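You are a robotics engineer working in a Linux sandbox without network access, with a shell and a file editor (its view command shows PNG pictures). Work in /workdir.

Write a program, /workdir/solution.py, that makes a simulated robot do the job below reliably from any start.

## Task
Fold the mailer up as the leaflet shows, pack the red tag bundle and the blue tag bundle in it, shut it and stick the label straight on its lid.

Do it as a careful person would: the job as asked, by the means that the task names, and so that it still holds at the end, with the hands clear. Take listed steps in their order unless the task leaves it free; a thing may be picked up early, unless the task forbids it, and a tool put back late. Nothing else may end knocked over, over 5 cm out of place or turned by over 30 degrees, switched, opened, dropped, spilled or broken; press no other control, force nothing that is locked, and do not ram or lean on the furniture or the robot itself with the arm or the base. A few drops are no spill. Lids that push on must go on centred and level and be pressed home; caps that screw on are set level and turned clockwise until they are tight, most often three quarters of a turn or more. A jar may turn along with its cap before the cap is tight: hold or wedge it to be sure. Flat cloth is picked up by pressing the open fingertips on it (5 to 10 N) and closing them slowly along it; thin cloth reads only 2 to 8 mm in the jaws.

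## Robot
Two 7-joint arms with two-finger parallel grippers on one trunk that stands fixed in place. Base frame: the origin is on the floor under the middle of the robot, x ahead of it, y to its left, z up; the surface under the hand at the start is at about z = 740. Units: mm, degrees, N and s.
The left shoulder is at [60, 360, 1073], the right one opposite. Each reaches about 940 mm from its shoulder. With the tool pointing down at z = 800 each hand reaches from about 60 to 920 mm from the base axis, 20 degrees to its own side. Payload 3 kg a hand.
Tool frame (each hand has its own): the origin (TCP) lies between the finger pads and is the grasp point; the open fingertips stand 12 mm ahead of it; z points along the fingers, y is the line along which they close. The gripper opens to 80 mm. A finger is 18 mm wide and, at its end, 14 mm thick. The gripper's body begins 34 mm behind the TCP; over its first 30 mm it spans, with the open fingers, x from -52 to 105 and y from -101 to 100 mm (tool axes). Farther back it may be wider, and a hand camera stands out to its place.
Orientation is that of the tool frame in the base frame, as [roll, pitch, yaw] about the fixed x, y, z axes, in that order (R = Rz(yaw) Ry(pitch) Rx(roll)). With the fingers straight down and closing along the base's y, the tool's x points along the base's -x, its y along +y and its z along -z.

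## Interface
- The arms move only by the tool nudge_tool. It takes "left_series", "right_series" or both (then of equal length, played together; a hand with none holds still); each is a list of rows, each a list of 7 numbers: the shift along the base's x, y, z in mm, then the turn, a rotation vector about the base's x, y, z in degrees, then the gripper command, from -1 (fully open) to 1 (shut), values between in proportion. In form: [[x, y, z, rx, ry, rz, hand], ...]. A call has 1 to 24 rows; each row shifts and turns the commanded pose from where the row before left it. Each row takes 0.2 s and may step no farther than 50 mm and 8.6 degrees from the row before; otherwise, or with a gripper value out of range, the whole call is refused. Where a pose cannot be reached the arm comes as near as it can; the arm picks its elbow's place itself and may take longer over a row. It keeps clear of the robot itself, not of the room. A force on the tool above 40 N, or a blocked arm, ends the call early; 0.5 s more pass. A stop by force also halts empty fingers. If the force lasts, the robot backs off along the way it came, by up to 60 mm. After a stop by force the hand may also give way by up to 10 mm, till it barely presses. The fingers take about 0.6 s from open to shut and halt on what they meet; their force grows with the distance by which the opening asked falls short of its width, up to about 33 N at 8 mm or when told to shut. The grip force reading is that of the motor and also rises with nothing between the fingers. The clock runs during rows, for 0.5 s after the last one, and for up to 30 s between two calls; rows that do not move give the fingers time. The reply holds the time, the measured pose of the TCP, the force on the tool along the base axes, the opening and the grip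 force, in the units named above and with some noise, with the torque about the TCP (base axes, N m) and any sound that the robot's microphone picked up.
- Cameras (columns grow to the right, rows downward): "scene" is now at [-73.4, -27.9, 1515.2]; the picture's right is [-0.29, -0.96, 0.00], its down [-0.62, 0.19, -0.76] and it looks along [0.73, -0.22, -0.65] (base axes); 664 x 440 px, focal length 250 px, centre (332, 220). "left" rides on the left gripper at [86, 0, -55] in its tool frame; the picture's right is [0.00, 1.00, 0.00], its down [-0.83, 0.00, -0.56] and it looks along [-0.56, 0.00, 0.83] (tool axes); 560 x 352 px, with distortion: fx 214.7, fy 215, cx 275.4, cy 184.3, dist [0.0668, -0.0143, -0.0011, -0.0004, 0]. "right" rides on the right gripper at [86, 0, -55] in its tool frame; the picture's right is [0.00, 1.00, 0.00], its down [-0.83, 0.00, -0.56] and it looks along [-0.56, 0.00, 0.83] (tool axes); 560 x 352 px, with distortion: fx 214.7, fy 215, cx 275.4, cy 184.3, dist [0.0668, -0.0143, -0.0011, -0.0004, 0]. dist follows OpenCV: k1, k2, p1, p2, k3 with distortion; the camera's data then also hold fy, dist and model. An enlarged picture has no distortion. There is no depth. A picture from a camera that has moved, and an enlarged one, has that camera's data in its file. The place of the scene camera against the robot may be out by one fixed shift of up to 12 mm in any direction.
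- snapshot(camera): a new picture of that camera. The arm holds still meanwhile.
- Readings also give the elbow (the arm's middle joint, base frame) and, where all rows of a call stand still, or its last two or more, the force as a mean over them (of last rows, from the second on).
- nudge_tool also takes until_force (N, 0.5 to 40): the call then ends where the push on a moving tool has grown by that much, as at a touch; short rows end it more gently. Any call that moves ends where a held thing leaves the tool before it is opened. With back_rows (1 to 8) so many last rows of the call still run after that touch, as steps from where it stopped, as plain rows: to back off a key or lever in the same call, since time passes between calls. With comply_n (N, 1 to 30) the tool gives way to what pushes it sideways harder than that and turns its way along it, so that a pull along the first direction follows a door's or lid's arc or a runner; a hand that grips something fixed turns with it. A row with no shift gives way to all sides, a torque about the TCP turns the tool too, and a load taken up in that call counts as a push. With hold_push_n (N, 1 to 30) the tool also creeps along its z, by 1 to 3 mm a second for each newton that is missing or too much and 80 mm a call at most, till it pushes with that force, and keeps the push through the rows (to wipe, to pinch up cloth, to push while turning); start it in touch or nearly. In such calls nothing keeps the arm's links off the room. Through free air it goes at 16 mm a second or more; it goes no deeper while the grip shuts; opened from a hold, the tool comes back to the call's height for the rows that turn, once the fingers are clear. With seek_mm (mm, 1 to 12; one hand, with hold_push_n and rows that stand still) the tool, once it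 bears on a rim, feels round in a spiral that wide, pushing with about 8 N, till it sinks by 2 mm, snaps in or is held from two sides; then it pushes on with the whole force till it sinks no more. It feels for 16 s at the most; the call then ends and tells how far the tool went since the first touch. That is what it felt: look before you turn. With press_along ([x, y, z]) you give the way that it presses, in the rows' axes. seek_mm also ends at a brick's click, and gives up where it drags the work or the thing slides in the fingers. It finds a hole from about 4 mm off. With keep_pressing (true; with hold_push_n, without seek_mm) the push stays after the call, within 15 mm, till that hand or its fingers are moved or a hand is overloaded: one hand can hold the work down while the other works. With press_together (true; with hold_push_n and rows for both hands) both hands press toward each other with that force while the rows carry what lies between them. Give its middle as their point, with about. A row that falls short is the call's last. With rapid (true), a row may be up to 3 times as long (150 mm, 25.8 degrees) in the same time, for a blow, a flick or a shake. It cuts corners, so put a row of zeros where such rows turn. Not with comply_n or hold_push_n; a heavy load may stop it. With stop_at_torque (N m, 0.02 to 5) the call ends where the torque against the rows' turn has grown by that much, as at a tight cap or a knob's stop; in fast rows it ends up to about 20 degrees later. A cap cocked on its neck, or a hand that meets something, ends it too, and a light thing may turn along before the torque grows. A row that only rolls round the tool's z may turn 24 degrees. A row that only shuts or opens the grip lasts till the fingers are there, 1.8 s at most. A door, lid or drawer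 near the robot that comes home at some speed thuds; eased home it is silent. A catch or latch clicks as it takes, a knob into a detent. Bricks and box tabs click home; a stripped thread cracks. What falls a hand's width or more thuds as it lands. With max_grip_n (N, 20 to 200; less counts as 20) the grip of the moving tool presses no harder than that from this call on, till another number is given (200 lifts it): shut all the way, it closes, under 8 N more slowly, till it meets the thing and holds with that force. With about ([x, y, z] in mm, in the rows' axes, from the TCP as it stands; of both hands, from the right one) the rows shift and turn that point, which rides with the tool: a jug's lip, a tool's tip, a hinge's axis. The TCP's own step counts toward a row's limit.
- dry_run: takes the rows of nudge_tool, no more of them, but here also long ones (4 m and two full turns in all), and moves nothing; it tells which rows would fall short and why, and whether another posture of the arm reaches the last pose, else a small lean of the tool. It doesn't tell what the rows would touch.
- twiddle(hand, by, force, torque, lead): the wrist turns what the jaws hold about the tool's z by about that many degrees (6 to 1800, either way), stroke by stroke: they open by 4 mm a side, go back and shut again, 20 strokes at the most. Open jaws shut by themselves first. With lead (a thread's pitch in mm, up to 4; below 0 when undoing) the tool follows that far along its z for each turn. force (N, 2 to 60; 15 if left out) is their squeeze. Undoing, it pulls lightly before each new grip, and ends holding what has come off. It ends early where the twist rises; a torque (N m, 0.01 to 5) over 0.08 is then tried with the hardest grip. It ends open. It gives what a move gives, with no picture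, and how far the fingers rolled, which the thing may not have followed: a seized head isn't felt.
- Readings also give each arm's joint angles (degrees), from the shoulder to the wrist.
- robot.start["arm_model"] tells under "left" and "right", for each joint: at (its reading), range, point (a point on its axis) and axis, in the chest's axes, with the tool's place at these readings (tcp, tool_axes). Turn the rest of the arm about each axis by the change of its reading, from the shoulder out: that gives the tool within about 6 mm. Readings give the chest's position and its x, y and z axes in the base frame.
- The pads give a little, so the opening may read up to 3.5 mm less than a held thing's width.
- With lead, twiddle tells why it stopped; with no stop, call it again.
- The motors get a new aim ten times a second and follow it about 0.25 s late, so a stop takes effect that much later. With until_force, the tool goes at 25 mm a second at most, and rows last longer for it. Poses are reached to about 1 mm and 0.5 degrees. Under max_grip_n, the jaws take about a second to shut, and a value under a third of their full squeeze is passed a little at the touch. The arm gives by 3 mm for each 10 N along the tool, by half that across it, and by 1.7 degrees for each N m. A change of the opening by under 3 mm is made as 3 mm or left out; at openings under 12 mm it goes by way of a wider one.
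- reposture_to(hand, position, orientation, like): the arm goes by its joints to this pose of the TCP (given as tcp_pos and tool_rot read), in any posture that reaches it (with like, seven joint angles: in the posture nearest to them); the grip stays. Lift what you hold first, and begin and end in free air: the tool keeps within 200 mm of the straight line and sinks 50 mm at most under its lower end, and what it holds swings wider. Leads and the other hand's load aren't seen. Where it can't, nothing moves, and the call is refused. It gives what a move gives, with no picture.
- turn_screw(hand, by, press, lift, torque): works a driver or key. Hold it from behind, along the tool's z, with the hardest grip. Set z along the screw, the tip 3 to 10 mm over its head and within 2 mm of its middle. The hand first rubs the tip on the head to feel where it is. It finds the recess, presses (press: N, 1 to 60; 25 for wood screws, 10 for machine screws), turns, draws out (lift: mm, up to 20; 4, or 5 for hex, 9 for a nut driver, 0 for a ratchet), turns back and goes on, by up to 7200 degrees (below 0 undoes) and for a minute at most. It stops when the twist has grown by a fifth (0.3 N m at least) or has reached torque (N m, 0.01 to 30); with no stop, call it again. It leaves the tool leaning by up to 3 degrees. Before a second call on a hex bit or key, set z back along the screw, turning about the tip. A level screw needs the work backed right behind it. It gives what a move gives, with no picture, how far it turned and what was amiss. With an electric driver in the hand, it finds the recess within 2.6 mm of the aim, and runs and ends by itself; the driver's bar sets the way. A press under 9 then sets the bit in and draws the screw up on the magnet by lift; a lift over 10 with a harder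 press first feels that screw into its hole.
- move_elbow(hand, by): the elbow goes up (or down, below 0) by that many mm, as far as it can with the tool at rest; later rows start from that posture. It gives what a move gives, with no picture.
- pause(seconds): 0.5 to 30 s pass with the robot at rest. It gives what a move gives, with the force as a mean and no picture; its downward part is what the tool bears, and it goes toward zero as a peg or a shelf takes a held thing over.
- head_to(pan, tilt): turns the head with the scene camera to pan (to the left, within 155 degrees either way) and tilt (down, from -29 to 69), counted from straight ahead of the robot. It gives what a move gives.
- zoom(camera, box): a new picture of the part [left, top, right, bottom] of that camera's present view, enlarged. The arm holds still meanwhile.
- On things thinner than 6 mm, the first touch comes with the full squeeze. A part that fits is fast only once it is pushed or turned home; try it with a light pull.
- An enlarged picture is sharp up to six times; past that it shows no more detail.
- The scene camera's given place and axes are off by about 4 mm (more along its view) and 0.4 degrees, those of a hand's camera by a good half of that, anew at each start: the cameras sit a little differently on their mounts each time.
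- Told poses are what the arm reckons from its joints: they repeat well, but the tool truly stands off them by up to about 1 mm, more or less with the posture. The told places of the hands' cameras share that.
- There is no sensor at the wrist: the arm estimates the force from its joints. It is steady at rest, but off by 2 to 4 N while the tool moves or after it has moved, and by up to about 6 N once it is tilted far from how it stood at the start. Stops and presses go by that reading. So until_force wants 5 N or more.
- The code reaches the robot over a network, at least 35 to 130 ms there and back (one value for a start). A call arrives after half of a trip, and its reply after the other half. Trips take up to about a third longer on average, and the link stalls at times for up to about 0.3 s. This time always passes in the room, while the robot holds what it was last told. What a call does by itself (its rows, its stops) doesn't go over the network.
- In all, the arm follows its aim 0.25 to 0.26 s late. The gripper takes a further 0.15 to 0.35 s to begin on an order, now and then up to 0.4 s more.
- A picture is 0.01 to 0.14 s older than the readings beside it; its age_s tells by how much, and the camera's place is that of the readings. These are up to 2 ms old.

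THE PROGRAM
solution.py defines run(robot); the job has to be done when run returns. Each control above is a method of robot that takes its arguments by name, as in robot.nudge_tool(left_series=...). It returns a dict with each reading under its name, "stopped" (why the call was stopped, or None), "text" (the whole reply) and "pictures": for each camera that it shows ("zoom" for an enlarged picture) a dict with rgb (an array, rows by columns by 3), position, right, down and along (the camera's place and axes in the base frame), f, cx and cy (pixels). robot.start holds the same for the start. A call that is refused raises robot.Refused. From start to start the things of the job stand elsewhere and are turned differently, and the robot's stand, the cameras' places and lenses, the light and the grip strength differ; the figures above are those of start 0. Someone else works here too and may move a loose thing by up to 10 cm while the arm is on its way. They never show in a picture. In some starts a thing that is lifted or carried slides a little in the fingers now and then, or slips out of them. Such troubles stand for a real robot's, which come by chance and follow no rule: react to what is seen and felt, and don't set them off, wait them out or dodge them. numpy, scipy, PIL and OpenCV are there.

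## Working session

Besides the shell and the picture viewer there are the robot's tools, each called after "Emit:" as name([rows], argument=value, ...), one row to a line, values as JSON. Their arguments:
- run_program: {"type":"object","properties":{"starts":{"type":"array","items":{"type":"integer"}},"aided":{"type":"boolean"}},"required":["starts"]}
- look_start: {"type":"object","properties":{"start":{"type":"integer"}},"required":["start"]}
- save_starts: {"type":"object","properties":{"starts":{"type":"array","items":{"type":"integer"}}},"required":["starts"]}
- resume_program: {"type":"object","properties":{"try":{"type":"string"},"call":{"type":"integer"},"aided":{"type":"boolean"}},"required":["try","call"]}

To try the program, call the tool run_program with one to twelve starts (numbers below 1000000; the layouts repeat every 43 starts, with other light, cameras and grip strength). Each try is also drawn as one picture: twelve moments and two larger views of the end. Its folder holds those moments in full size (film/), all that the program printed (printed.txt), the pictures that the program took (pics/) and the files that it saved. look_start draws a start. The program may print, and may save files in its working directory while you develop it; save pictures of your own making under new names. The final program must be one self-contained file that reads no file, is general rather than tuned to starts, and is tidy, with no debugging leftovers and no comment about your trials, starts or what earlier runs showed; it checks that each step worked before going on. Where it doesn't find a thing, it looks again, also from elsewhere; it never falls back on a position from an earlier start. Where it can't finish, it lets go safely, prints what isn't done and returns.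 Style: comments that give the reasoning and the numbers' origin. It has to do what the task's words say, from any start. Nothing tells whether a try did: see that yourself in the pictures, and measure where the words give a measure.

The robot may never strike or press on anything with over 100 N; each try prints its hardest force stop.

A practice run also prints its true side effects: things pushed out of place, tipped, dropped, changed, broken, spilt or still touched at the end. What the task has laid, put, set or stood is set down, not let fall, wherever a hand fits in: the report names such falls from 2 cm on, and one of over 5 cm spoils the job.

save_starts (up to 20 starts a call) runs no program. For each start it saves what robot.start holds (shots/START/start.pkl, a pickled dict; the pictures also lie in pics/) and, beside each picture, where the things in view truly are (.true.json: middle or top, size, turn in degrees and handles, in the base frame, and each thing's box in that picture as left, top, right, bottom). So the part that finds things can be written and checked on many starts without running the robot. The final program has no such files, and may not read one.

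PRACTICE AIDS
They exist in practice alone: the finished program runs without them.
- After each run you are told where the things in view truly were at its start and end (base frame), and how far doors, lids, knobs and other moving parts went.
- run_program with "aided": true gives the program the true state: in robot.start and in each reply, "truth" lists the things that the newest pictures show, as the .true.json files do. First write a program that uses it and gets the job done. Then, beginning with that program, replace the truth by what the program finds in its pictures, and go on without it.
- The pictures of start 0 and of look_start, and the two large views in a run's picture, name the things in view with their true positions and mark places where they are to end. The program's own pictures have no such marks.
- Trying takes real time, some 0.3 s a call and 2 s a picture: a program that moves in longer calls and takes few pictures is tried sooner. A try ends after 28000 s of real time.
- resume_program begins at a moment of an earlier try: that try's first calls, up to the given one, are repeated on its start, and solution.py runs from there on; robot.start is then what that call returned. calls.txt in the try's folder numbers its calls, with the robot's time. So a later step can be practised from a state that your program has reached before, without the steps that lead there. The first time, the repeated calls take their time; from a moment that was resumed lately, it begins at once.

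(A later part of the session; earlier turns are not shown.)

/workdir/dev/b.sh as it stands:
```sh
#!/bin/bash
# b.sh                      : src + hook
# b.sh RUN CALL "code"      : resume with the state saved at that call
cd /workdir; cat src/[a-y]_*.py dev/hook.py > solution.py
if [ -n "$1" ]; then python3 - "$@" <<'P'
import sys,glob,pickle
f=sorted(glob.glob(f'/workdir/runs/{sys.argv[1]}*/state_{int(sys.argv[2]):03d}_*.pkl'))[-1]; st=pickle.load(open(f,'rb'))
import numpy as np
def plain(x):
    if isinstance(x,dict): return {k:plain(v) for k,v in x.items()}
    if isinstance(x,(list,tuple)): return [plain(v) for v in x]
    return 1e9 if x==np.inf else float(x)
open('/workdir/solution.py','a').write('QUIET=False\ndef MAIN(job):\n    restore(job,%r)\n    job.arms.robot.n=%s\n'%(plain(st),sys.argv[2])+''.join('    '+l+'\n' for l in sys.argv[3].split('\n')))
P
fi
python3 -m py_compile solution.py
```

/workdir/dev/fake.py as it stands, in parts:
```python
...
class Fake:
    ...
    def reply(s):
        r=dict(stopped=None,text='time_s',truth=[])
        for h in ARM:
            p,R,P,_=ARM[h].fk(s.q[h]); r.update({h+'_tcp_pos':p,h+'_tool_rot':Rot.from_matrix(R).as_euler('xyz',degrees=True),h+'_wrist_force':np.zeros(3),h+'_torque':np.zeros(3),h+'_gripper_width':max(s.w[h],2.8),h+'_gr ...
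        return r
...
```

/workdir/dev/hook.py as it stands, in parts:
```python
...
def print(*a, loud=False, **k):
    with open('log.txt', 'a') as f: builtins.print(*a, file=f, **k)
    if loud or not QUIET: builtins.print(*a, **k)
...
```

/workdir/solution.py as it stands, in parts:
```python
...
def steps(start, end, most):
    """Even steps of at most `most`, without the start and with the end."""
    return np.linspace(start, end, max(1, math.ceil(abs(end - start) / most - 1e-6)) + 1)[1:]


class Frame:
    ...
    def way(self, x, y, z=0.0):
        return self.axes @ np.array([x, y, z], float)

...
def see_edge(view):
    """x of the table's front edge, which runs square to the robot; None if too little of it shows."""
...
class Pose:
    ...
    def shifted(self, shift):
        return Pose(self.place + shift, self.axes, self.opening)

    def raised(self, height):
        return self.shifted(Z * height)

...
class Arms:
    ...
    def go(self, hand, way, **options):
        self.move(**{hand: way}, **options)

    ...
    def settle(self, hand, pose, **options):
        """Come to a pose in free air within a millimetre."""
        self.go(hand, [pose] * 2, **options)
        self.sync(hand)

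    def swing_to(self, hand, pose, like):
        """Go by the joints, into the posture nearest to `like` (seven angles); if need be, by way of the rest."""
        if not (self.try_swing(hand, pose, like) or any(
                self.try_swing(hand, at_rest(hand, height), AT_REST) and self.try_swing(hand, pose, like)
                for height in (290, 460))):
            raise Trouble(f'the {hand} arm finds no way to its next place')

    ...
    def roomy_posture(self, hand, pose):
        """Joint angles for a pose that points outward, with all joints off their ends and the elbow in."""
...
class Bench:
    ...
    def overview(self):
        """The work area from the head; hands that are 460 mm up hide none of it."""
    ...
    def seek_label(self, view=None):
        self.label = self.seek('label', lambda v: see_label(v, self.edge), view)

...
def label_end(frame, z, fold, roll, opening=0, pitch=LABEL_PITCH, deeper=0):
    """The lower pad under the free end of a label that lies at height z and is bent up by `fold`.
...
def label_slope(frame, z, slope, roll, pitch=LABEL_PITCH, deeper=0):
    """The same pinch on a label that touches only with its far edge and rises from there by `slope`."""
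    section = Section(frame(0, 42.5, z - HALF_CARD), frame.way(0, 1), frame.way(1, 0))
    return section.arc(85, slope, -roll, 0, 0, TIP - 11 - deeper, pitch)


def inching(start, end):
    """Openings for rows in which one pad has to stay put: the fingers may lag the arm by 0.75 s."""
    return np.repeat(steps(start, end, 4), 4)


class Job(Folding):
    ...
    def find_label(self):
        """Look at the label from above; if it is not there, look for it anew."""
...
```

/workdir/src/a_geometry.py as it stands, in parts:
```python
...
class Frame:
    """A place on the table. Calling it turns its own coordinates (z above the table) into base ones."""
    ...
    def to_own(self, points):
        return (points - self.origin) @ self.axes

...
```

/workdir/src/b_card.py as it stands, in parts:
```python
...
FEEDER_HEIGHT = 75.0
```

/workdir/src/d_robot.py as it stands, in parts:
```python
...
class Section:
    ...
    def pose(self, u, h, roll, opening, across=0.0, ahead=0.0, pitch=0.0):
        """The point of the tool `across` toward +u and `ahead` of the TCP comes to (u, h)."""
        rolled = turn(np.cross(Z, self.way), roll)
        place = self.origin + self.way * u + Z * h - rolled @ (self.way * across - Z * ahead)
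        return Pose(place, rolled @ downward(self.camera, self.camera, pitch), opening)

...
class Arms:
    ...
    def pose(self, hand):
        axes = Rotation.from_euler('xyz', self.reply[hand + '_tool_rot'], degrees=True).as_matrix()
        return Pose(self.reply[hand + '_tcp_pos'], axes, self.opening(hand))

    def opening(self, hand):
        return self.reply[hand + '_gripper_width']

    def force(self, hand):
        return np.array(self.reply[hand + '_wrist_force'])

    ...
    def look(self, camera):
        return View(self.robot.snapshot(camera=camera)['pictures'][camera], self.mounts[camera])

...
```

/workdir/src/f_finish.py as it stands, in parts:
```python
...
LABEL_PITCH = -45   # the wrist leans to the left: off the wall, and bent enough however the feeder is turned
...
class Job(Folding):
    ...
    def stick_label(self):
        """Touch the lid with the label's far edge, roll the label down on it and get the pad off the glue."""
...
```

View /workdir/t.png

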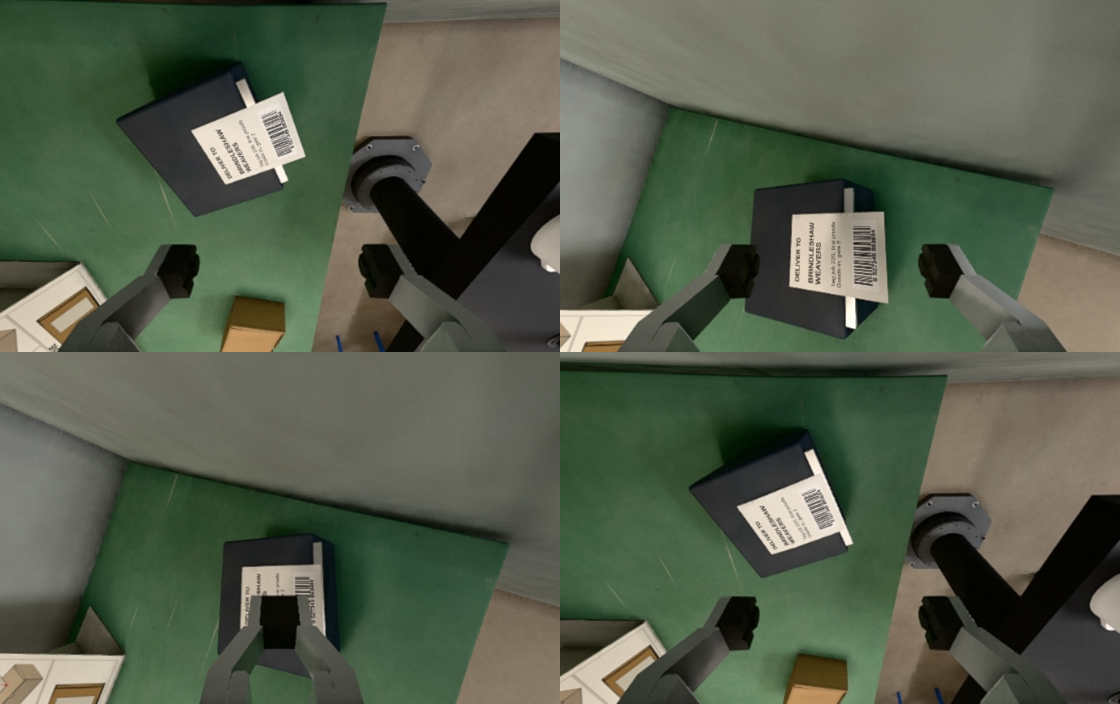

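```bash
cd /workdir; sed -n 342,357p runs/201_start79/calls.txt | tr '\n' ';'; cat >> dev/hook.py <<'E'
def lab_now(job, tag):
    arms = job.arms; v = arms.look('right'); t = arms.robot.fresh.get('label'); p = arms.pose('right'); L = job.label
    print('  T', tag, L.to_own(p.place), 'F', arms.force('right') @ L.axes, 'w%.1f' % arms.opening('right'), *(t and (L.to_own(np.array(t['centre'])), round(t['yaw'] - L.yaw), t.get('tilt'), t['foot_top_z'], t.get('size')) or ()), np.round(arms.reply['right_joint angles']), np.round(arms.reply['right_elbow']), loud=True)
    Image.fromarray(v.data['rgb']).save('p_%s.png' % tag)
E
dev/b.sh 202_start79 368 "lab_now(job,'a')"
```

```text
342 714.0 s reposture_to;343 717.2 s nudge_tool;344 717.4 s snapshot;345 722.2 s reposture_to;346 726.5 s reposture_to;347 726.6 s snapshot;348 727.9 s nudge_tool;349 731.4 s nudge_tool;350 736.9 s nudge_tool;351 742.4 s nudge_tool;352 745.4 s nudge_tool;353 748.5 s nudge_tool;354 749.9 s nudge_tool;355 750.0 s snapshot;356 755.5 s reposture_to;357 758.7 s nudge_tool;
```

Emit:
resume_program(try="runs/202_start79", call=375, aided=true)

```text
start 79: the program ran to its end; ended at 785 s after 1 calls; force stops 1, the hardest at 40 N; side effects: order label is still touched; blue tag bundle was let fall 5 cm into its place; picture: runs/203_start79/film.png
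truly, at the start (base frame, mm): mailer middle [616.0, -176.0, 741.0], turned -109.0 degrees; red tag bundle middle [647.0, 236.0, 748.0], turned -16.0 degrees; mailer inside top [620.0, -177.0, 743.0], turned -109.0 degrees; blue tag bundle middle [697.0, 64.0, 748.0], turned -164.0 degrees; label middle [563.0, -539.0, 815.0], turned -69.0 degrees; head plate middle [640.0, 397.0, 758.0], turned 0.0 degrees; mailer left inner wall middle [674.0, -5.0, 741.0], turned to 0.0 degrees (shut 90.0, open 0.0); mailer right front ear middle [504.0, -252.0, 741.0], turned to -0.0 degrees (shut 90.0, open 0.0); mailer left wall top middle [664.0, -35.0, 741.0], turned to 0.0 degrees (shut 90.0, open 0.0); plate rest middle [640.0, 436.0, 746.0], turned -90.0 degrees; mailer left front ear middle [574.0, -47.0, 741.0], turned to -0.0 degrees (shut 90.0, open 0.0); mailer right outer wall middle [578.0, -286.0, 741.0], turned to -0.0 degrees (shut 90.0, open 0.0); mailer right wall top middle [568.0, -317.0, 741.0], turned to 0.0 degrees (shut 90.0, open 0.0); mailer right inner wall middle [558.0, -346.0, 741.0], turned to 0.0 degrees (shut 90.0, open 0.0); mailer left outer wall middle [653.0, -65.0, 741.0], turned to -0.0 degrees (shut 90.0, open 0.0); mailer front wall middle [538.0, -149.0, 741.0], turned to 0.0 degrees (shut 90.0, open 0.0)
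truly, at the end (base frame, mm): mailer middle [522.0, -41.0, 741.0], turned -109.0 degrees; red tag bundle middle [489.0, 375.0, 748.0], turned -87.0 degrees; mailer inside top [526.0, -42.0, 743.0], turned -109.0 degrees; blue tag bundle middle [529.0, -40.0, 751.0], turned 161.0 degrees; label middle [571.0, -536.0, 828.0], turned -68.0 degrees; label feeder middle [601.0, -524.0, 777.0], turned -69.0 degrees; stripper plate middle [640.0, 475.0, 756.0], turned 0.0 degrees; head plate middle [640.0, 397.0, 758.0], turned 0.0 degrees; plate rest middle [640.0, 436.0, 746.0], turned -90.0 degrees; punch block middle [675.0, 570.0, 762.0], turned -90.0 degrees; mailer right lid wing middle [541.0, -129.0, 855.0], turned to 89.2 degrees (shut 90.0, open 0.0); mailer right wall top middle [493.0, -121.0, 799.0], turned to 89.3 degrees (shut 90.0, open 0.0); mailer right outer wall middle [492.0, -124.0, 770.0], turned to 89.5 degrees (shut 90.0, open 0.0); mailer right inner wall middle [495.0, -117.0, 771.0], turned to 90.0 degrees (shut 90.0, open 0.0)
truly, parts that move: mailer left inner wall turns from 90 (shut) to 0 (open) degrees: 0 at the start, 0 to 88.9 on the way, 88.7 at the end; mailer right front ear turns from 90 (shut) to 0 (open) degrees: -0 at the start, -0 to -0 on the way, -0 at the end; mailer left wall top turns from 90 (shut) to 0 (open) degrees: 0 at the start, 0 to 90.7 on the way, 90.6 at the end; mailer left front ear turns from 90 (shut) to 0 (open) degrees: -0 at the start, -0 to 89.5 on the way, 89.5 at the end; mailer right outer wall turns from 90 (shut) to 0 (open) degrees: -0 at the start, -0 to 89.5 on the way, 89.5 at the end; mailer right wall top turns from 90 (shut) to 0 (open) degrees: 0 at the start, 0 to 89.4 on the way, 89.3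 at the end; mailer right inner wall turns from 90 (shut) to 0 (open) degrees: 0 at the start, 0 to 90 on the way, 90 at the end; mailer left outer wall turns from 90 (shut) to 0 (open) degrees: -0 at the start, -0 to 89.5 on the way, 89.5 at the end
  T a [ -0.5 -28.1 100.8] F [-1.3 -2.9 -0.5] w0.3 [ 1.3  7.8 88. ] 0 2 [815.0, 841.0] [60.0, 85.0, 0.0] [ -57.   20.   36.  142. -143.   38.   10.] [ 193. -478. 1347.]
```

```bash
cd /workdir; ls runs/202_start79/film; cat runs/202_start79/printed.txt | head; grep -h "sight_label" runs/*/log.txt | awk '{print $3,$4,$6}' | tr '\n' ';'; echo; for f in runs/*/log.txt; do n=$(grep -c find_label $f); [ $n -gt 1 ] && echo $f $n; done
```

```text
00_625s.png
01_659s.png
02_659s.png
03_695s.png
04_734s.png
05_734s.png
06_775s.png
07_775s.png
08_810s.png
09_840s.png
10_840s.png
11_840s.png
TROUBLE 403 the label is nowhere to be seen [('go_on', 1873), ('take_label', 1641), ('find_label', 1634), ('seek_label', 753), ('seek', 745)]
left [-471.7 -269.1  290. ] [ 1.  -1.6 -0.3] 79.5 [-14. -18.  -1. 145.  -0.  54. -15.]
right [336.8 -39.1 289.8] [1.3 0.7 1.7] 79.9 [ -3. -21.   2. 148.   1.  54.  -2.]
(10.5, -0.3) -13.3;(0.3, -9.3) 0.3;(10.5, 0.7) -13.1;(-9.4, -0.3) 13.2;the right finds;the right finds;(0.3, -7.6) -1.5;(1.3, -6.5) -1.9;(3.4, 4.4) -1.0;(-0.3, 0.6) 1.4;(2.7, 0.3) -0.4;(0.3, -7.9) -1.5;(0.8, -2.5) 0.3;(0.8, -7.8) -1.0;(0.8, -7.8) -1.0;(1.0, -6.6) 0.2;(0.1, 3.5) -0.5;(0.3, -5.0) -0.3;(0.6, 0.5) -0.7;(-0.6, -5.3) -0.8;(2.6, -0.8) -0.3;(2.8, 0.9) 0.0;
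runs/162_start12/log.txt 4
runs/202_start79/log.txt 2
```

```bash
cd /workdir; dev/b.sh 202_start79 368 "arms=job.arms; roll=30
lift = lambda fold, opening: label_end(job.label, FEEDER_HEIGHT, fold, roll, opening)
arms.aim['right']=lift(60,0)
for k in range(8):
    arms.go('right', [label_slope(job.label, FEEDER_HEIGHT, slope, roll) for slope in (22, 35, 50)], step=5)
    lab_now(job,'%da'%k)
    arms.go('right', [arms.aim['right'].shifted(job.label.way(0, -15, z)) for z in (25, 25)], step=10)
    lab_now(job,'%db'%k)
    if arms.robot.fresh['label']['foot_top_z'][0]<820: break
    arms.go('right', [label_slope(job.label, FEEDER_HEIGHT, slope, roll) for slope in (50,35,22)]+[lift(60,0)]*3, step=5)
    lab_now(job,'%dc'%k)
"
```

```text
(no output)
```

Emit:
resume_program(try="runs/202_start79", call=375, aided=true)

```text
start 79: the program ran to its end; ended at 865 s after 48 calls; force stops 0; side effects: order label is still touched; blue tag bundle was let fall 5 cm into its place; picture: runs/204_start79/film.png
truly, at the start (base frame, mm): mailer middle [616.0, -176.0, 741.0], turned -109.0 degrees; red tag bundle middle [647.0, 236.0, 748.0], turned -16.0 degrees; mailer inside top [620.0, -177.0, 743.0], turned -109.0 degrees; blue tag bundle middle [697.0, 64.0, 748.0], turned -164.0 degrees; label middle [563.0, -539.0, 815.0], turned -69.0 degrees; head plate middle [640.0, 397.0, 758.0], turned 0.0 degrees; mailer left inner wall middle [674.0, -5.0, 741.0], turned to 0.0 degrees (shut 90.0, open 0.0); mailer right front ear middle [504.0, -252.0, 741.0], turned to -0.0 degrees (shut 90.0, open 0.0); mailer left wall top middle [664.0, -35.0, 741.0], turned to 0.0 degrees (shut 90.0, open 0.0); plate rest middle [640.0, 436.0, 746.0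], turned -90.0 degrees; mailer left front ear middle [574.0, -47.0, 741.0], turned to -0.0 degrees (shut 90.0, open 0.0); mailer right outer wall middle [578.0, -286.0, 741.0], turned to -0.0 degrees (shut 90.0, open 0.0); mailer right wall top middle [568.0, -317.0, 741.0], turned to 0.0 degrees (shut 90.0, open 0.0); mailer right inner wall middle [558.0, -346.0, 741.0], turned to 0.0 degrees (shut 90.0, open 0.0); mailer left outer wall middle [653.0, -65.0, 741.0], turned to -0.0 degrees (shut 90.0, open 0.0); mailer front wall middle [538.0, -149.0, 741.0], turned to 0.0 degrees (shut 90.0, open 0.0)
truly, at the end (base frame, mm): mailer middle [522.0, -41.0, 741.0], turned -109.0 degrees; red tag bundle middle [489.0, 375.0, 748.0], turned -87.0 degrees; mailer inside top [526.0, -42.0, 743.0], turned -109.0 degrees; blue tag bundle middle [529.0, -40.0, 751.0], turned 161.0 degrees; label middle [564.0, -536.0, 830.0], turned -69.0 degrees; label feeder middle [600.0, -523.0, 777.0], turned -69.0 degrees; hole punch middle [585.0, 570.0, 770.0], turned -90.0 degrees; hole punch middle [630.0, 570.0, 770.0], turned -90.0 degrees; stripper plate middle [640.0, 475.0, 756.0], turned 0.0 degrees; head plate middle [640.0, 397.0, 758.0], turned 0.0 degrees; plate rest middle [640.0, 436.0, 746.0], turned -90.0 degrees; hole punch middle [675.0, 570.0, 770.0], turned -90.0 degrees; punch block middle [675.0, 570.0, 762.0], turned -90.0 degrees; stop pin middle [720.0, 570.0, 788.0], turned -90.0 degrees; stop pin middle [765.0, 570.0, 788.0], turned -90.0 degrees; mailer right lid wing middle [541.0, -129.0, 855.0], turned to 89.2 degrees (shut 90.0, open 0.0)
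truly, parts that move: mailer left inner wall turns from 90 (shut) to 0 (open) degrees: 0 at the start, 0 to 0 on the way, 0 at the end; mailer right front ear turns from 90 (shut) to 0 (open) degrees: -0 at the start, -0 to -0 on the way, -0 at the end; mailer left wall top turns from 90 (shut) to 0 (open) degrees: 0 at the start, 0 to 0 on the way, 0 at the end; mailer left front ear turns from 90 (shut) to 0 (open) degrees: -0 at the start, -0 to -0 on the way, -0 at the end; mailer right outer wall turns from 90 (shut) to 0 (open) degrees: -0 at the start, -0 to -0 on the way, -0 at the end; mailer right wall top turns from 90 (shut) to 0 (open) degrees: 0 at the start, 0 to 0 on the way, 0 at the end; mailer right inner wall turns from 90 (shut) to 0 (open) degrees: 0 at the start, 0 to 0 on the way, 0 at the end; mailer left outer wall turns from 90 (shut) to 0 (open) degrees: -0 at the start, -0 to -0 on the way, -0 at the end
3.0] [60.0, 85.0, 0.0] [ -56.   14.   36.  141. -136.   32.    7.] [ 179. -450. 1364.]
  T 3b [ -0.6 -29.2 165.5] F [-2.1 -1.6 -1.1] w0.3 [  0.6 -10.2 130. ] 0 63 [832.0, 908.0] [60.0, 85.0, 0.0] [ -58.    8.   36.  143. -136.   27.    8.] [ 159. -426. 1377.]
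  T 3c [ -0.8 -29.3  99.6] F [ 0.2 -1.9  0.3] w0.3 [ 0.2  5.  89. ] 0 5 [815.0, 843.0] [60.0, 85.0, 0.0] [ -58.   20.   37.  142. -143.   38.   10.] [ 192. -480. 1346.]
  T 4a [ -0.4 -13.9 140. ] F [-1.2 -0.9 -1. ] w0.3 [  0.1  10.4 109. ] 0 57 [815.0, 883.0] [60.0, 85.0, 0.0] [ -58.   14.   38.  141. -136.   32.    6.] [ 178. -453. 1363.]
  T 4b [ -0.8 -29.1 164.9] F [-0.9 -2.9 -1.5] w0.3 [  0.3 -11.1 130. ] -1 63 [832.0, 908.0] [60.0, 85.0, 0.0] [ -59.    8.   38.  143. -136.   28.    8.] [ 159. -428. 1377.]
  T 4c [ -0.6 -29.9  99. ] F [-0.8 -1.6  1.3] w0.3 [-0.2  4.1 89. ] -1 5 [815.0, 843.0] [60.0, 85.0, 0.0] [ -59.   20.   38.  142. -143.   38.   10.] [ 192. -481. 1346.]
  T 5a [ -0.3 -14.2 139.2] F [-1.8 -1.6  2.9] w0.3 [ -0.2   9.5 109. ] -1 57 [815.0, 883.0] [60.0, 85.0, 0.0] [ -58.   14.   38.  141. -137.   33.    6.] [ 178. -454. 1363.]
  T 5b [ -0.2 -29.2 165. ] F [-0.8  0.2  0. ] w0.3 [  0.3 -11.1 131. ] -1 63 [833.0, 909.0] [60.0, 85.0, 0.0] [ -60.    8.   38.  143. -136.   28.    8.] [ 159. -428. 1377.]
  T 5c [ -1.  -30.   99.1] F [-0.9 -2.5  1.8] w0.3 [-0.6  3.2 89. ] -1 7 [815.0, 844.0] [60.0, 85.0, 0.0] [ -59.   21.   38.  142. -143.   38.   10.] [ 192. -482. 1346.]
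  T 6a [ -1.  -14.2 139.3] F [-0.6 -1.3  0.3] w0.3 [ -0.6   8.6 110. ] -1 56 [815.0, 884.0] [60.0, 85.0, 0.0] [ -59.   15.   39.  141. -136.   33.    6.] [ 178. -454. 1363.]
  T 6b [ -1.2 -29.3 164.3] F [-0.8 -2.   0.1] w0.3 [ -0.1 -12.1 131. ] -1 63 [833.0, 909.0] [60.0, 85.0, 0.0] [ -60.    8.   38.  143. -136.   28.    8.] [ 159. -428. 1377.]
  T 6c [ -0.4 -30.6  98.1] F [ 0.9 -3.2  0.9] w0.3 [-1.3  1.3 89. ] -1 7 [815.0, 844.0] [60.0, 85.0, 0.0] [ -58.   20.   36.  142. -143.   38.   11.] [ 193. -479. 1346.]
  T 7a [ -0.8 -14.1 139.6] F [-0.4 -3.1  0.2] w0.3 [ -1.3   6.7 110. ] -1 60 [815.0, 885.0] [60.0, 85.0, 0.0] [ -57.   14.   37.  141. -137.   32.    7.] [ 179. -451. 1363.]
  T 7b [ -1.2 -29.5 164.1] F [-1.1 -0.7 -0.9] w0.3 [ -0.5 -13.  132. ] -1 63 [833.0, 910.0] [60.0, 85.0, 0.0] [ -58.    8.   37.  143. -136.   28.    8.] [ 159. -427. 1377.]
  T 7c [ -0.5 -30.9  98. ] F [-0.1 -2.2 -0.1] w0.3 [-1.3  1.3 90. ] -1 8 [815.0, 844.0] [60.0, 85.0, 0.0] [ -59.   21.   37.  142. -143.   38.   10.] [ 192. -482. 1346.]
```

```bash
cd /workdir; cat >> dev/hook.py <<'E'
def lay_back(job, dy, dx=0, dyaw=0):
    global LID_TOP
    keep, LID_TOP = LID_TOP, FEEDER_HEIGHT; f = job.bring_label
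    job.bring_label = lambda: (Frame(*job.label(dx, dy)[:2], job.label.yaw + dyaw), 35, LABEL_PITCH, 0)
    job.stick_label(); LID_TOP = keep; job.bring_label = f
E
dev/b.sh 202_start79 368 "arms=job.arms; roll=30
lift = lambda fold, opening: label_end(job.label, FEEDER_HEIGHT, fold, roll, opening)
arms.aim['right']=lift(60,0)
arms.go('right', [label_slope(job.label, FEEDER_HEIGHT, slope, roll) for slope in (22, 35, 50)], step=5)
arms.go('right', [arms.aim['right'].shifted(job.label.way(0, -15, z)) for z in (25, 25)], step=10)
lay_back(job,26)
lab_now(job,'a')
L=job.label
tip=lambda y,z: Pose(L(0,y,FEEDER_HEIGHT+z), label_end(L,0,0,0,0,-20).axes, 0).backed(TIP+9*sin(20))
arms.settle('right',tip(30,15))
lab_now(job,'b')
for z in (-1,-2.5):
    arms.go('right',[tip(30,15)]*2+[tip(30,z)]*3,step=5)
    lab_now(job,'c%d'%-z)
    arms.go('right',[tip(20,z)]*2,step=3)
    lab_now(job,'d%d'%-z)
    arms.go('right',[tip(20,15)]*2,step=5)
    lab_now(job,'e%d'%-z)
"
```

```text
(no output)
```

Emit:
resume_program(try="runs/202_start79", call=375, aided=true)

```text
start 79: the program ran to its end; ended at 828 s after 25 calls; force stops 1, the hardest at 40 N; side effects: blue tag bundle was let fall 5 cm into its place; picture: runs/205_start79/film.png
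truly, at the start (base frame, mm): mailer middle [616.0, -176.0, 741.0], turned -109.0 degrees; red tag bundle middle [647.0, 236.0, 748.0], turned -16.0 degrees; mailer inside top [620.0, -177.0, 743.0], turned -109.0 degrees; blue tag bundle middle [697.0, 64.0, 748.0], turned -164.0 degrees; label middle [563.0, -539.0, 815.0], turned -69.0 degrees; head plate middle [640.0, 397.0, 758.0], turned 0.0 degrees; mailer left inner wall middle [674.0, -5.0, 741.0], turned to 0.0 degrees (shut 90.0, open 0.0); mailer right front ear middle [504.0, -252.0, 741.0], turned to -0.0 degrees (shut 90.0, open 0.0); mailer left wall top middle [664.0, -35.0, 741.0], turned to 0.0 degrees (shut 90.0, open 0.0); plate rest middle [640.0, 436.0, 746.0], turned -90.0 degrees; mailer left front ear middle [574.0, -47.0, 741.0], turned to -0.0 degrees (shut 90.0, open 0.0); mailer right outer wall middle [578.0, -286.0, 741.0], turned to -0.0 degrees (shut 90.0, open 0.0); mailer right wall top middle [568.0, -317.0, 741.0], turned to 0.0 degrees (shut 90.0, open 0.0); mailer right inner wall middle [558.0, -346.0, 741.0], turned to 0.0 degrees (shut 90.0, open 0.0); mailer left outer wall middle [653.0, -65.0, 741.0], turned to -0.0 degrees (shut 90.0, open 0.0); mailer front wall middle [538.0, -149.0, 741.0], turned to 0.0 degrees (shut 90.0, open 0.0)
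truly, at the end (base frame, mm): mailer middle [522.0, -41.0, 741.0], turned -109.0 degrees; red tag bundle middle [489.0, 375.0, 748.0], turned -87.0 degrees; mailer inside top [526.0, -42.0, 743.0], turned -109.0 degrees; blue tag bundle middle [529.0, -40.0, 751.0], turned 161.0 degrees; label middle [588.0, -528.0, 815.0], turned -68.0 degrees; label feeder middle [601.0, -524.0, 777.0], turned -69.0 degrees; hole punch middle [585.0, 570.0, 770.0], turned -90.0 degrees; hole punch middle [630.0, 570.0, 770.0], turned -90.0 degrees; stripper plate middle [640.0, 475.0, 756.0], turned 0.0 degrees; head plate middle [640.0, 397.0, 758.0], turned 0.0 degrees; plate rest middle [640.0, 436.0, 746.0], turned -90.0 degrees; hole punch middle [675.0, 570.0, 770.0], turned -90.0 degrees; punch block middle [675.0, 570.0, 762.0], turned -90.0 degrees; stop pin middle [720.0, 570.0, 788.0], turned -90.0 degrees; stop pin middle [765.0, 570.0, 788.0], turned -90.0 degrees; mailer right lid wing middle [541.0, -129.0, 855.0], turned to 89.2 degrees (shut 90.0, open 0.0)
truly, parts that move: mailer left inner wall turns from 90 (shut) to 0 (open) degrees: 0 at the start, 0 to 0 on the way, 0 at the end; mailer right front ear turns from 90 (shut) to 0 (open) degrees: -0 at the start, -0 to -0 on the way, -0 at the end; mailer left wall top turns from 90 (shut) to 0 (open) degrees: 0 at the start, 0 to 0 on the way, 0 at the end; mailer left front ear turns from 90 (shut) to 0 (open) degrees: -0 at the start, -0 to -0 on the way, -0 at the end; mailer right outer wall turns from 90 (shut) to 0 (open) degrees: -0 at the start, -0 to -0 on the way, -0 at the end; mailer right wall top turns from 90 (shut) to 0 (open) degrees: 0 at the start, 0 to 0 on the way, 0 at the end; mailer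 right inner wall turns from 90 (shut) to 0 (open) degrees: 0 at the start, 0 to 0 on the way, 0 at the end; mailer left outer wall turns from 90 (shut) to 0 (open) degrees: -0 at the start, -0 to -0 on the way, -0 at the end
377 stick_label elbow (-488, 372)
  T a [ -0.1  -8.3 173. ] F [-1.5 -1.7  0.6] w70.0 [ 0.1 26.6 75. ] 0 0 [815.0, 816.0] [60.0, 85.0, 0.0] [-47.  11.  35. 137. -85.  44. -57.] [ 179. -420. 1371.]
  T b [ -5.   30.5 104.1] F [-1.2 -3.3  1.3] w0.0 [ 0.1 26.6 75. ] 0 0 [815.0, 816.0] [60.0, 85.0, 0.0] [-54.  27.  38. 128. -67.  33. -75.] [ 217. -493. 1326.]
  T c1 [-5.3 29.5 89.7] F [ 0.8 -2.4  4.5] w0.0 [ 0.1 26.6 75. ] 0 0 [815.0, 816.0] [60.0, 85.0, 0.0] [-53.  28.  36. 128. -68.  33. -73.] [ 225. -498. 1319.]
  T d1 [-6.3 21.1 89.9] F [0.2 2.4 6.3] w0.0 [ 0.1 26.6 75. ] 0 0 [815.0, 816.0] [60.0, 85.0, 0.0] [-54.  28.  36. 129. -69.  32. -73.] [ 220. -497. 1322.]
  T e1 [ -5.4  19.5 104. ] F [-1.7 -0.5  0.1] w0.0 [ 0.1 26.6 75. ] 0 0 [815.0, 816.0] [60.0, 85.0, 0.0] [-55.  25.  37. 130. -66.  32. -76.] [ 212. -490. 1331.]
   !387 row 8 (right hand): F passed its limit at 40 N (the readings are from after the stop); 
  T c2 [-4.9 30.3 89.8] F [-0.7 -2.7  7.4] w0.0 [ 0.1 26.6 75. ] 0 0 [815.0, 816.0] [60.0, 85.0, 0.0] [-52.  28.  35. 128. -69.  32. -73.] [ 226. -497. 1319.]
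  T d2 [-5.3 23.1 90. ] F [0.2 4.3 6.1] w0.0 [ 0.1 26.6 75. ] 0 0 [815.0, 816.0] [60.0, 85.0, 0.0] [-53.  28.  35. 129. -69.  31. -73.] [ 222. -496. 1322.]
  T e2 [ -5.   20.3 104.1] F [-1.1  0.2 -0.9] w0.0 [ 0.1 26.6 75. ] 0 0 [815.0, 816.0] [60.0, 85.0, 0.0] [-54.  25.  36. 130. -66.  32. -75.] [ 213. -489. 1331.]
```

```bash
cd /workdir; dev/b.sh 202_start79 368 "arms=job.arms; roll=30
lift = lambda fold, opening: label_end(job.label, FEEDER_HEIGHT, fold, roll, opening)
def L(tag):
    arms.look('right'); t=arms.robot.fresh['label']; return '%s %s %s'%(tag, job.label.to_own(np.array(t['centre'])).round(), t['tilt'])
arms.aim['right']=lift(60,0)
for k in range(10):
    o=[L('pinch')]
    arms.go('right', [label_slope(job.label, FEEDER_HEIGHT, slope, roll) for slope in (22, 35, 50)], step=5)
    arms.go('right', [arms.aim['right'].shifted(job.label.way(0, -15, z)) for z in (25, 25)], step=10)
    o+=[L('up')]
    if arms.robot.fresh['label']['foot_top_z'][0]<820: print(*o); break
    arms.go('right', [label_slope(job.label, FEEDER_HEIGHT, slope, roll) for slope in (50,35,22)]+[lift(60,0)]*3, step=5)
    arms.go('right', [lift(60,o_) for o_ in inching(0,20)])
    arms.wait(3)
    o+=[L('open')]
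    arms.go('right', [lift(60,o_) for o_ in inching(20,0)])
    print(*o)
"
```

```text
(no output)
```

Emit:
resume_program(try="runs/202_start79", call=375, aided=true)

```text
start 79: the program ran to its end; ended at 1010 s after 90 calls; force stops 0; side effects: order label is still touched; blue tag bundle was let fall 5 cm into its place; picture: runs/206_start79/film.png
truly, at the start (base frame, mm): mailer middle [616.0, -176.0, 741.0], turned -109.0 degrees; red tag bundle middle [647.0, 236.0, 748.0], turned -16.0 degrees; mailer inside top [620.0, -177.0, 743.0], turned -109.0 degrees; blue tag bundle middle [697.0, 64.0, 748.0], turned -164.0 degrees; label middle [563.0, -539.0, 815.0], turned -69.0 degrees; head plate middle [640.0, 397.0, 758.0], turned 0.0 degrees; mailer left inner wall middle [674.0, -5.0, 741.0], turned to 0.0 degrees (shut 90.0, open 0.0); mailer right front ear middle [504.0, -252.0, 741.0], turned to -0.0 degrees (shut 90.0, open 0.0); mailer left wall top middle [664.0, -35.0, 741.0], turned to 0.0 degrees (shut 90.0, open 0.0); plate rest middle [640.0, 436.0, 746.0], turned -90.0 degrees; mailer left front ear middle [574.0, -47.0, 741.0], turned to -0.0 degrees (shut 90.0, open 0.0); mailer right outer wall middle [578.0, -286.0, 741.0], turned to -0.0 degrees (shut 90.0, open 0.0); mailer right wall top middle [568.0, -317.0, 741.0], turned to 0.0 degrees (shut 90.0, open 0.0); mailer right inner wall middle [558.0, -346.0, 741.0], turned to 0.0 degrees (shut 90.0, open 0.0); mailer left outer wall middle [653.0, -65.0, 741.0], turned to -0.0 degrees (shut 90.0, open 0.0); mailer front wall middle [538.0, -149.0, 741.0], turned to 0.0 degrees (shut 90.0, open 0.0)
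truly, at the end (base frame, mm): mailer middle [522.0, -41.0, 741.0], turned -109.0 degrees; red tag bundle middle [489.0, 375.0, 748.0], turned -87.0 degrees; mailer inside top [526.0, -42.0, 743.0], turned -109.0 degrees; blue tag bundle middle [529.0, -40.0, 751.0], turned 161.0 degrees; label middle [559.0, -539.0, 833.0], turned -68.0 degrees; label feeder middle [600.0, -525.0, 777.0], turned -69.0 degrees; hole punch middle [585.0, 570.0, 770.0], turned -90.0 degrees; hole punch middle [630.0, 570.0, 770.0], turned -90.0 degrees; stripper plate middle [640.0, 475.0, 756.0], turned 0.0 degrees; head plate middle [640.0, 397.0, 758.0], turned 0.0 degrees; plate rest middle [640.0, 436.0, 746.0], turned -90.0 degrees; hole punch middle [675.0, 570.0, 770.0], turned -90.0 degrees; punch block middle [675.0, 570.0, 762.0], turned -90.0 degrees; stop pin middle [720.0, 570.0, 788.0], turned -90.0 degrees; stop pin middle [765.0, 570.0, 788.0], turned -90.0 degrees; mailer right lid wing middle [541.0, -129.0, 855.0], turned to 89.2 degrees (shut 90.0, open 0.0)
truly, parts that move: mailer left inner wall turns from 90 (shut) to 0 (open) degrees: 0 at the start, 0 to 0 on the way, 0 at the end; mailer right front ear turns from 90 (shut) to 0 (open) degrees: -0 at the start, -0 to -0 on the way, -0 at the end; mailer left wall top turns from 90 (shut) to 0 (open) degrees: 0 at the start, 0 to 0 on the way, 0 at the end; mailer left front ear turns from 90 (shut) to 0 (open) degrees: -0 at the start, -0 to -0 on the way, -0 at the end; mailer right outer wall turns from 90 (shut) to 0 (open) degrees: -0 at the start, -0 to -0 on the way, -0 at the end; mailer right wall top turns from 90 (shut) to 0 (open) degrees: 0 at the start, 0 to 0 on the way, 0 at the end; mailer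 right inner wall turns from 90 (shut) to 0 (open) degrees: 0 at the start, 0 to 0 on the way, 0 at the end; mailer left outer wall turns from 90 (shut) to 0 (open) degrees: -0 at the start, -0 to -0 on the way, -0 at the end
pinch [ 1.  8. 88.] 2 up [  2.  -7. 129.] 63 open [ 1.  5. 92.] 27
pinch [ 2.  4. 90.] 12 up [  2. -11. 133.] 63 open [ 1.  5. 91.] 26
pinch [ 2.  3. 90.] 10 up [  2. -11. 132.] 63 open [-7.  6. 97.] 27
pinch [ 2.  1. 91.] 14 up [  2. -13. 135.] 63 open [ 1.  6. 91.] 22
pinch [ 2.  2. 91.] 12 up [  2. -12. 133.] 63 open [ 0.  2. 92.] 28
pinch [ 1.  0. 92.] 16 up [  0. -13. 135.] 63 open [ 2.  4. 92.] 23
pinch [ 1.  0. 91.] 16 up [  1. -14. 135.] 63 open [ 1.  1. 92.] 28
pinch [ 0. -0. 92.] 18 up [  1. -16. 136.] 63 open [-0. -1. 93.] 29
pinch [-0. -1. 91.] 16 up [ -0. -15. 135.] 63 open [-0.  1. 92.] 23
pinch [ 0. -4. 93.] 23 up [ -0. -15. 139.] 59 open [-0. -4. 93.] 32
```

```bash
cd /workdir; dev/b.sh; cat >> solution.py <<'E'
def MAIN(job):
    arms=job.arms; roll=30
    view=job.overview(); job.edge=see_edge(view); job.seek_label(view); job.box=Frame(590,0,-108)
    lift = lambda fold, opening: label_end(job.label, FEEDER_HEIGHT, fold, roll, opening)
    def L(tag):
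        arms.look('right'); t=arms.robot.fresh.get('label'); return '%s %s %s'%(tag, t and job.label.to_own(np.array(t['centre'])).round(), t and t['tilt'])
    job.find_label()
    outside = lift(-15, 60).shifted(job.label.way(0, -25))
    arms.swing_to('right', outside.raised(55), arms.roomy_posture('right', outside.raised(35)))
    arms.settle('right', outside)
    arms.go('right', [lift(fold, 60) for fold in (-15, *steps(-15, 90 - roll, 8))], step=8)
    arms.go('right', [lift(90 - roll, opening) for opening in inching(60, 0)])
    for k in range(4):
        o=[L('pinch')]
        arms.go('right', [label_slope(job.label, FEEDER_HEIGHT, slope, roll) for slope in (22, 35, 50)], step=5)
        o+=[L('50')]
        arms.go('right', [arms.aim['right'].shifted(job.label.way(0, -15, z)) for z in (25, 25)], step=10)
        o+=[L('up')]
        arms.go('right', [arms.aim['right'].raised(z) for z in (80,80,0,0)], step=20)
        o+=[L('dn')]
        print(*o,loud=True)
        if arms.robot.fresh.get('label',{'foot_top_z':[0]})['foot_top_z'][0]<820: break
        arms.go('right', [label_slope(job.label, FEEDER_HEIGHT, slope, roll) for slope in (50,35,22)]+[lift(60,0)]*3, step=5)
        arms.go('right', [lift(60,o_) for o_ in inching(0,20)])
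        arms.go('right', [lift(60,o_) for o_ in inching(20,0)])
E
```

```text
(no output)
```

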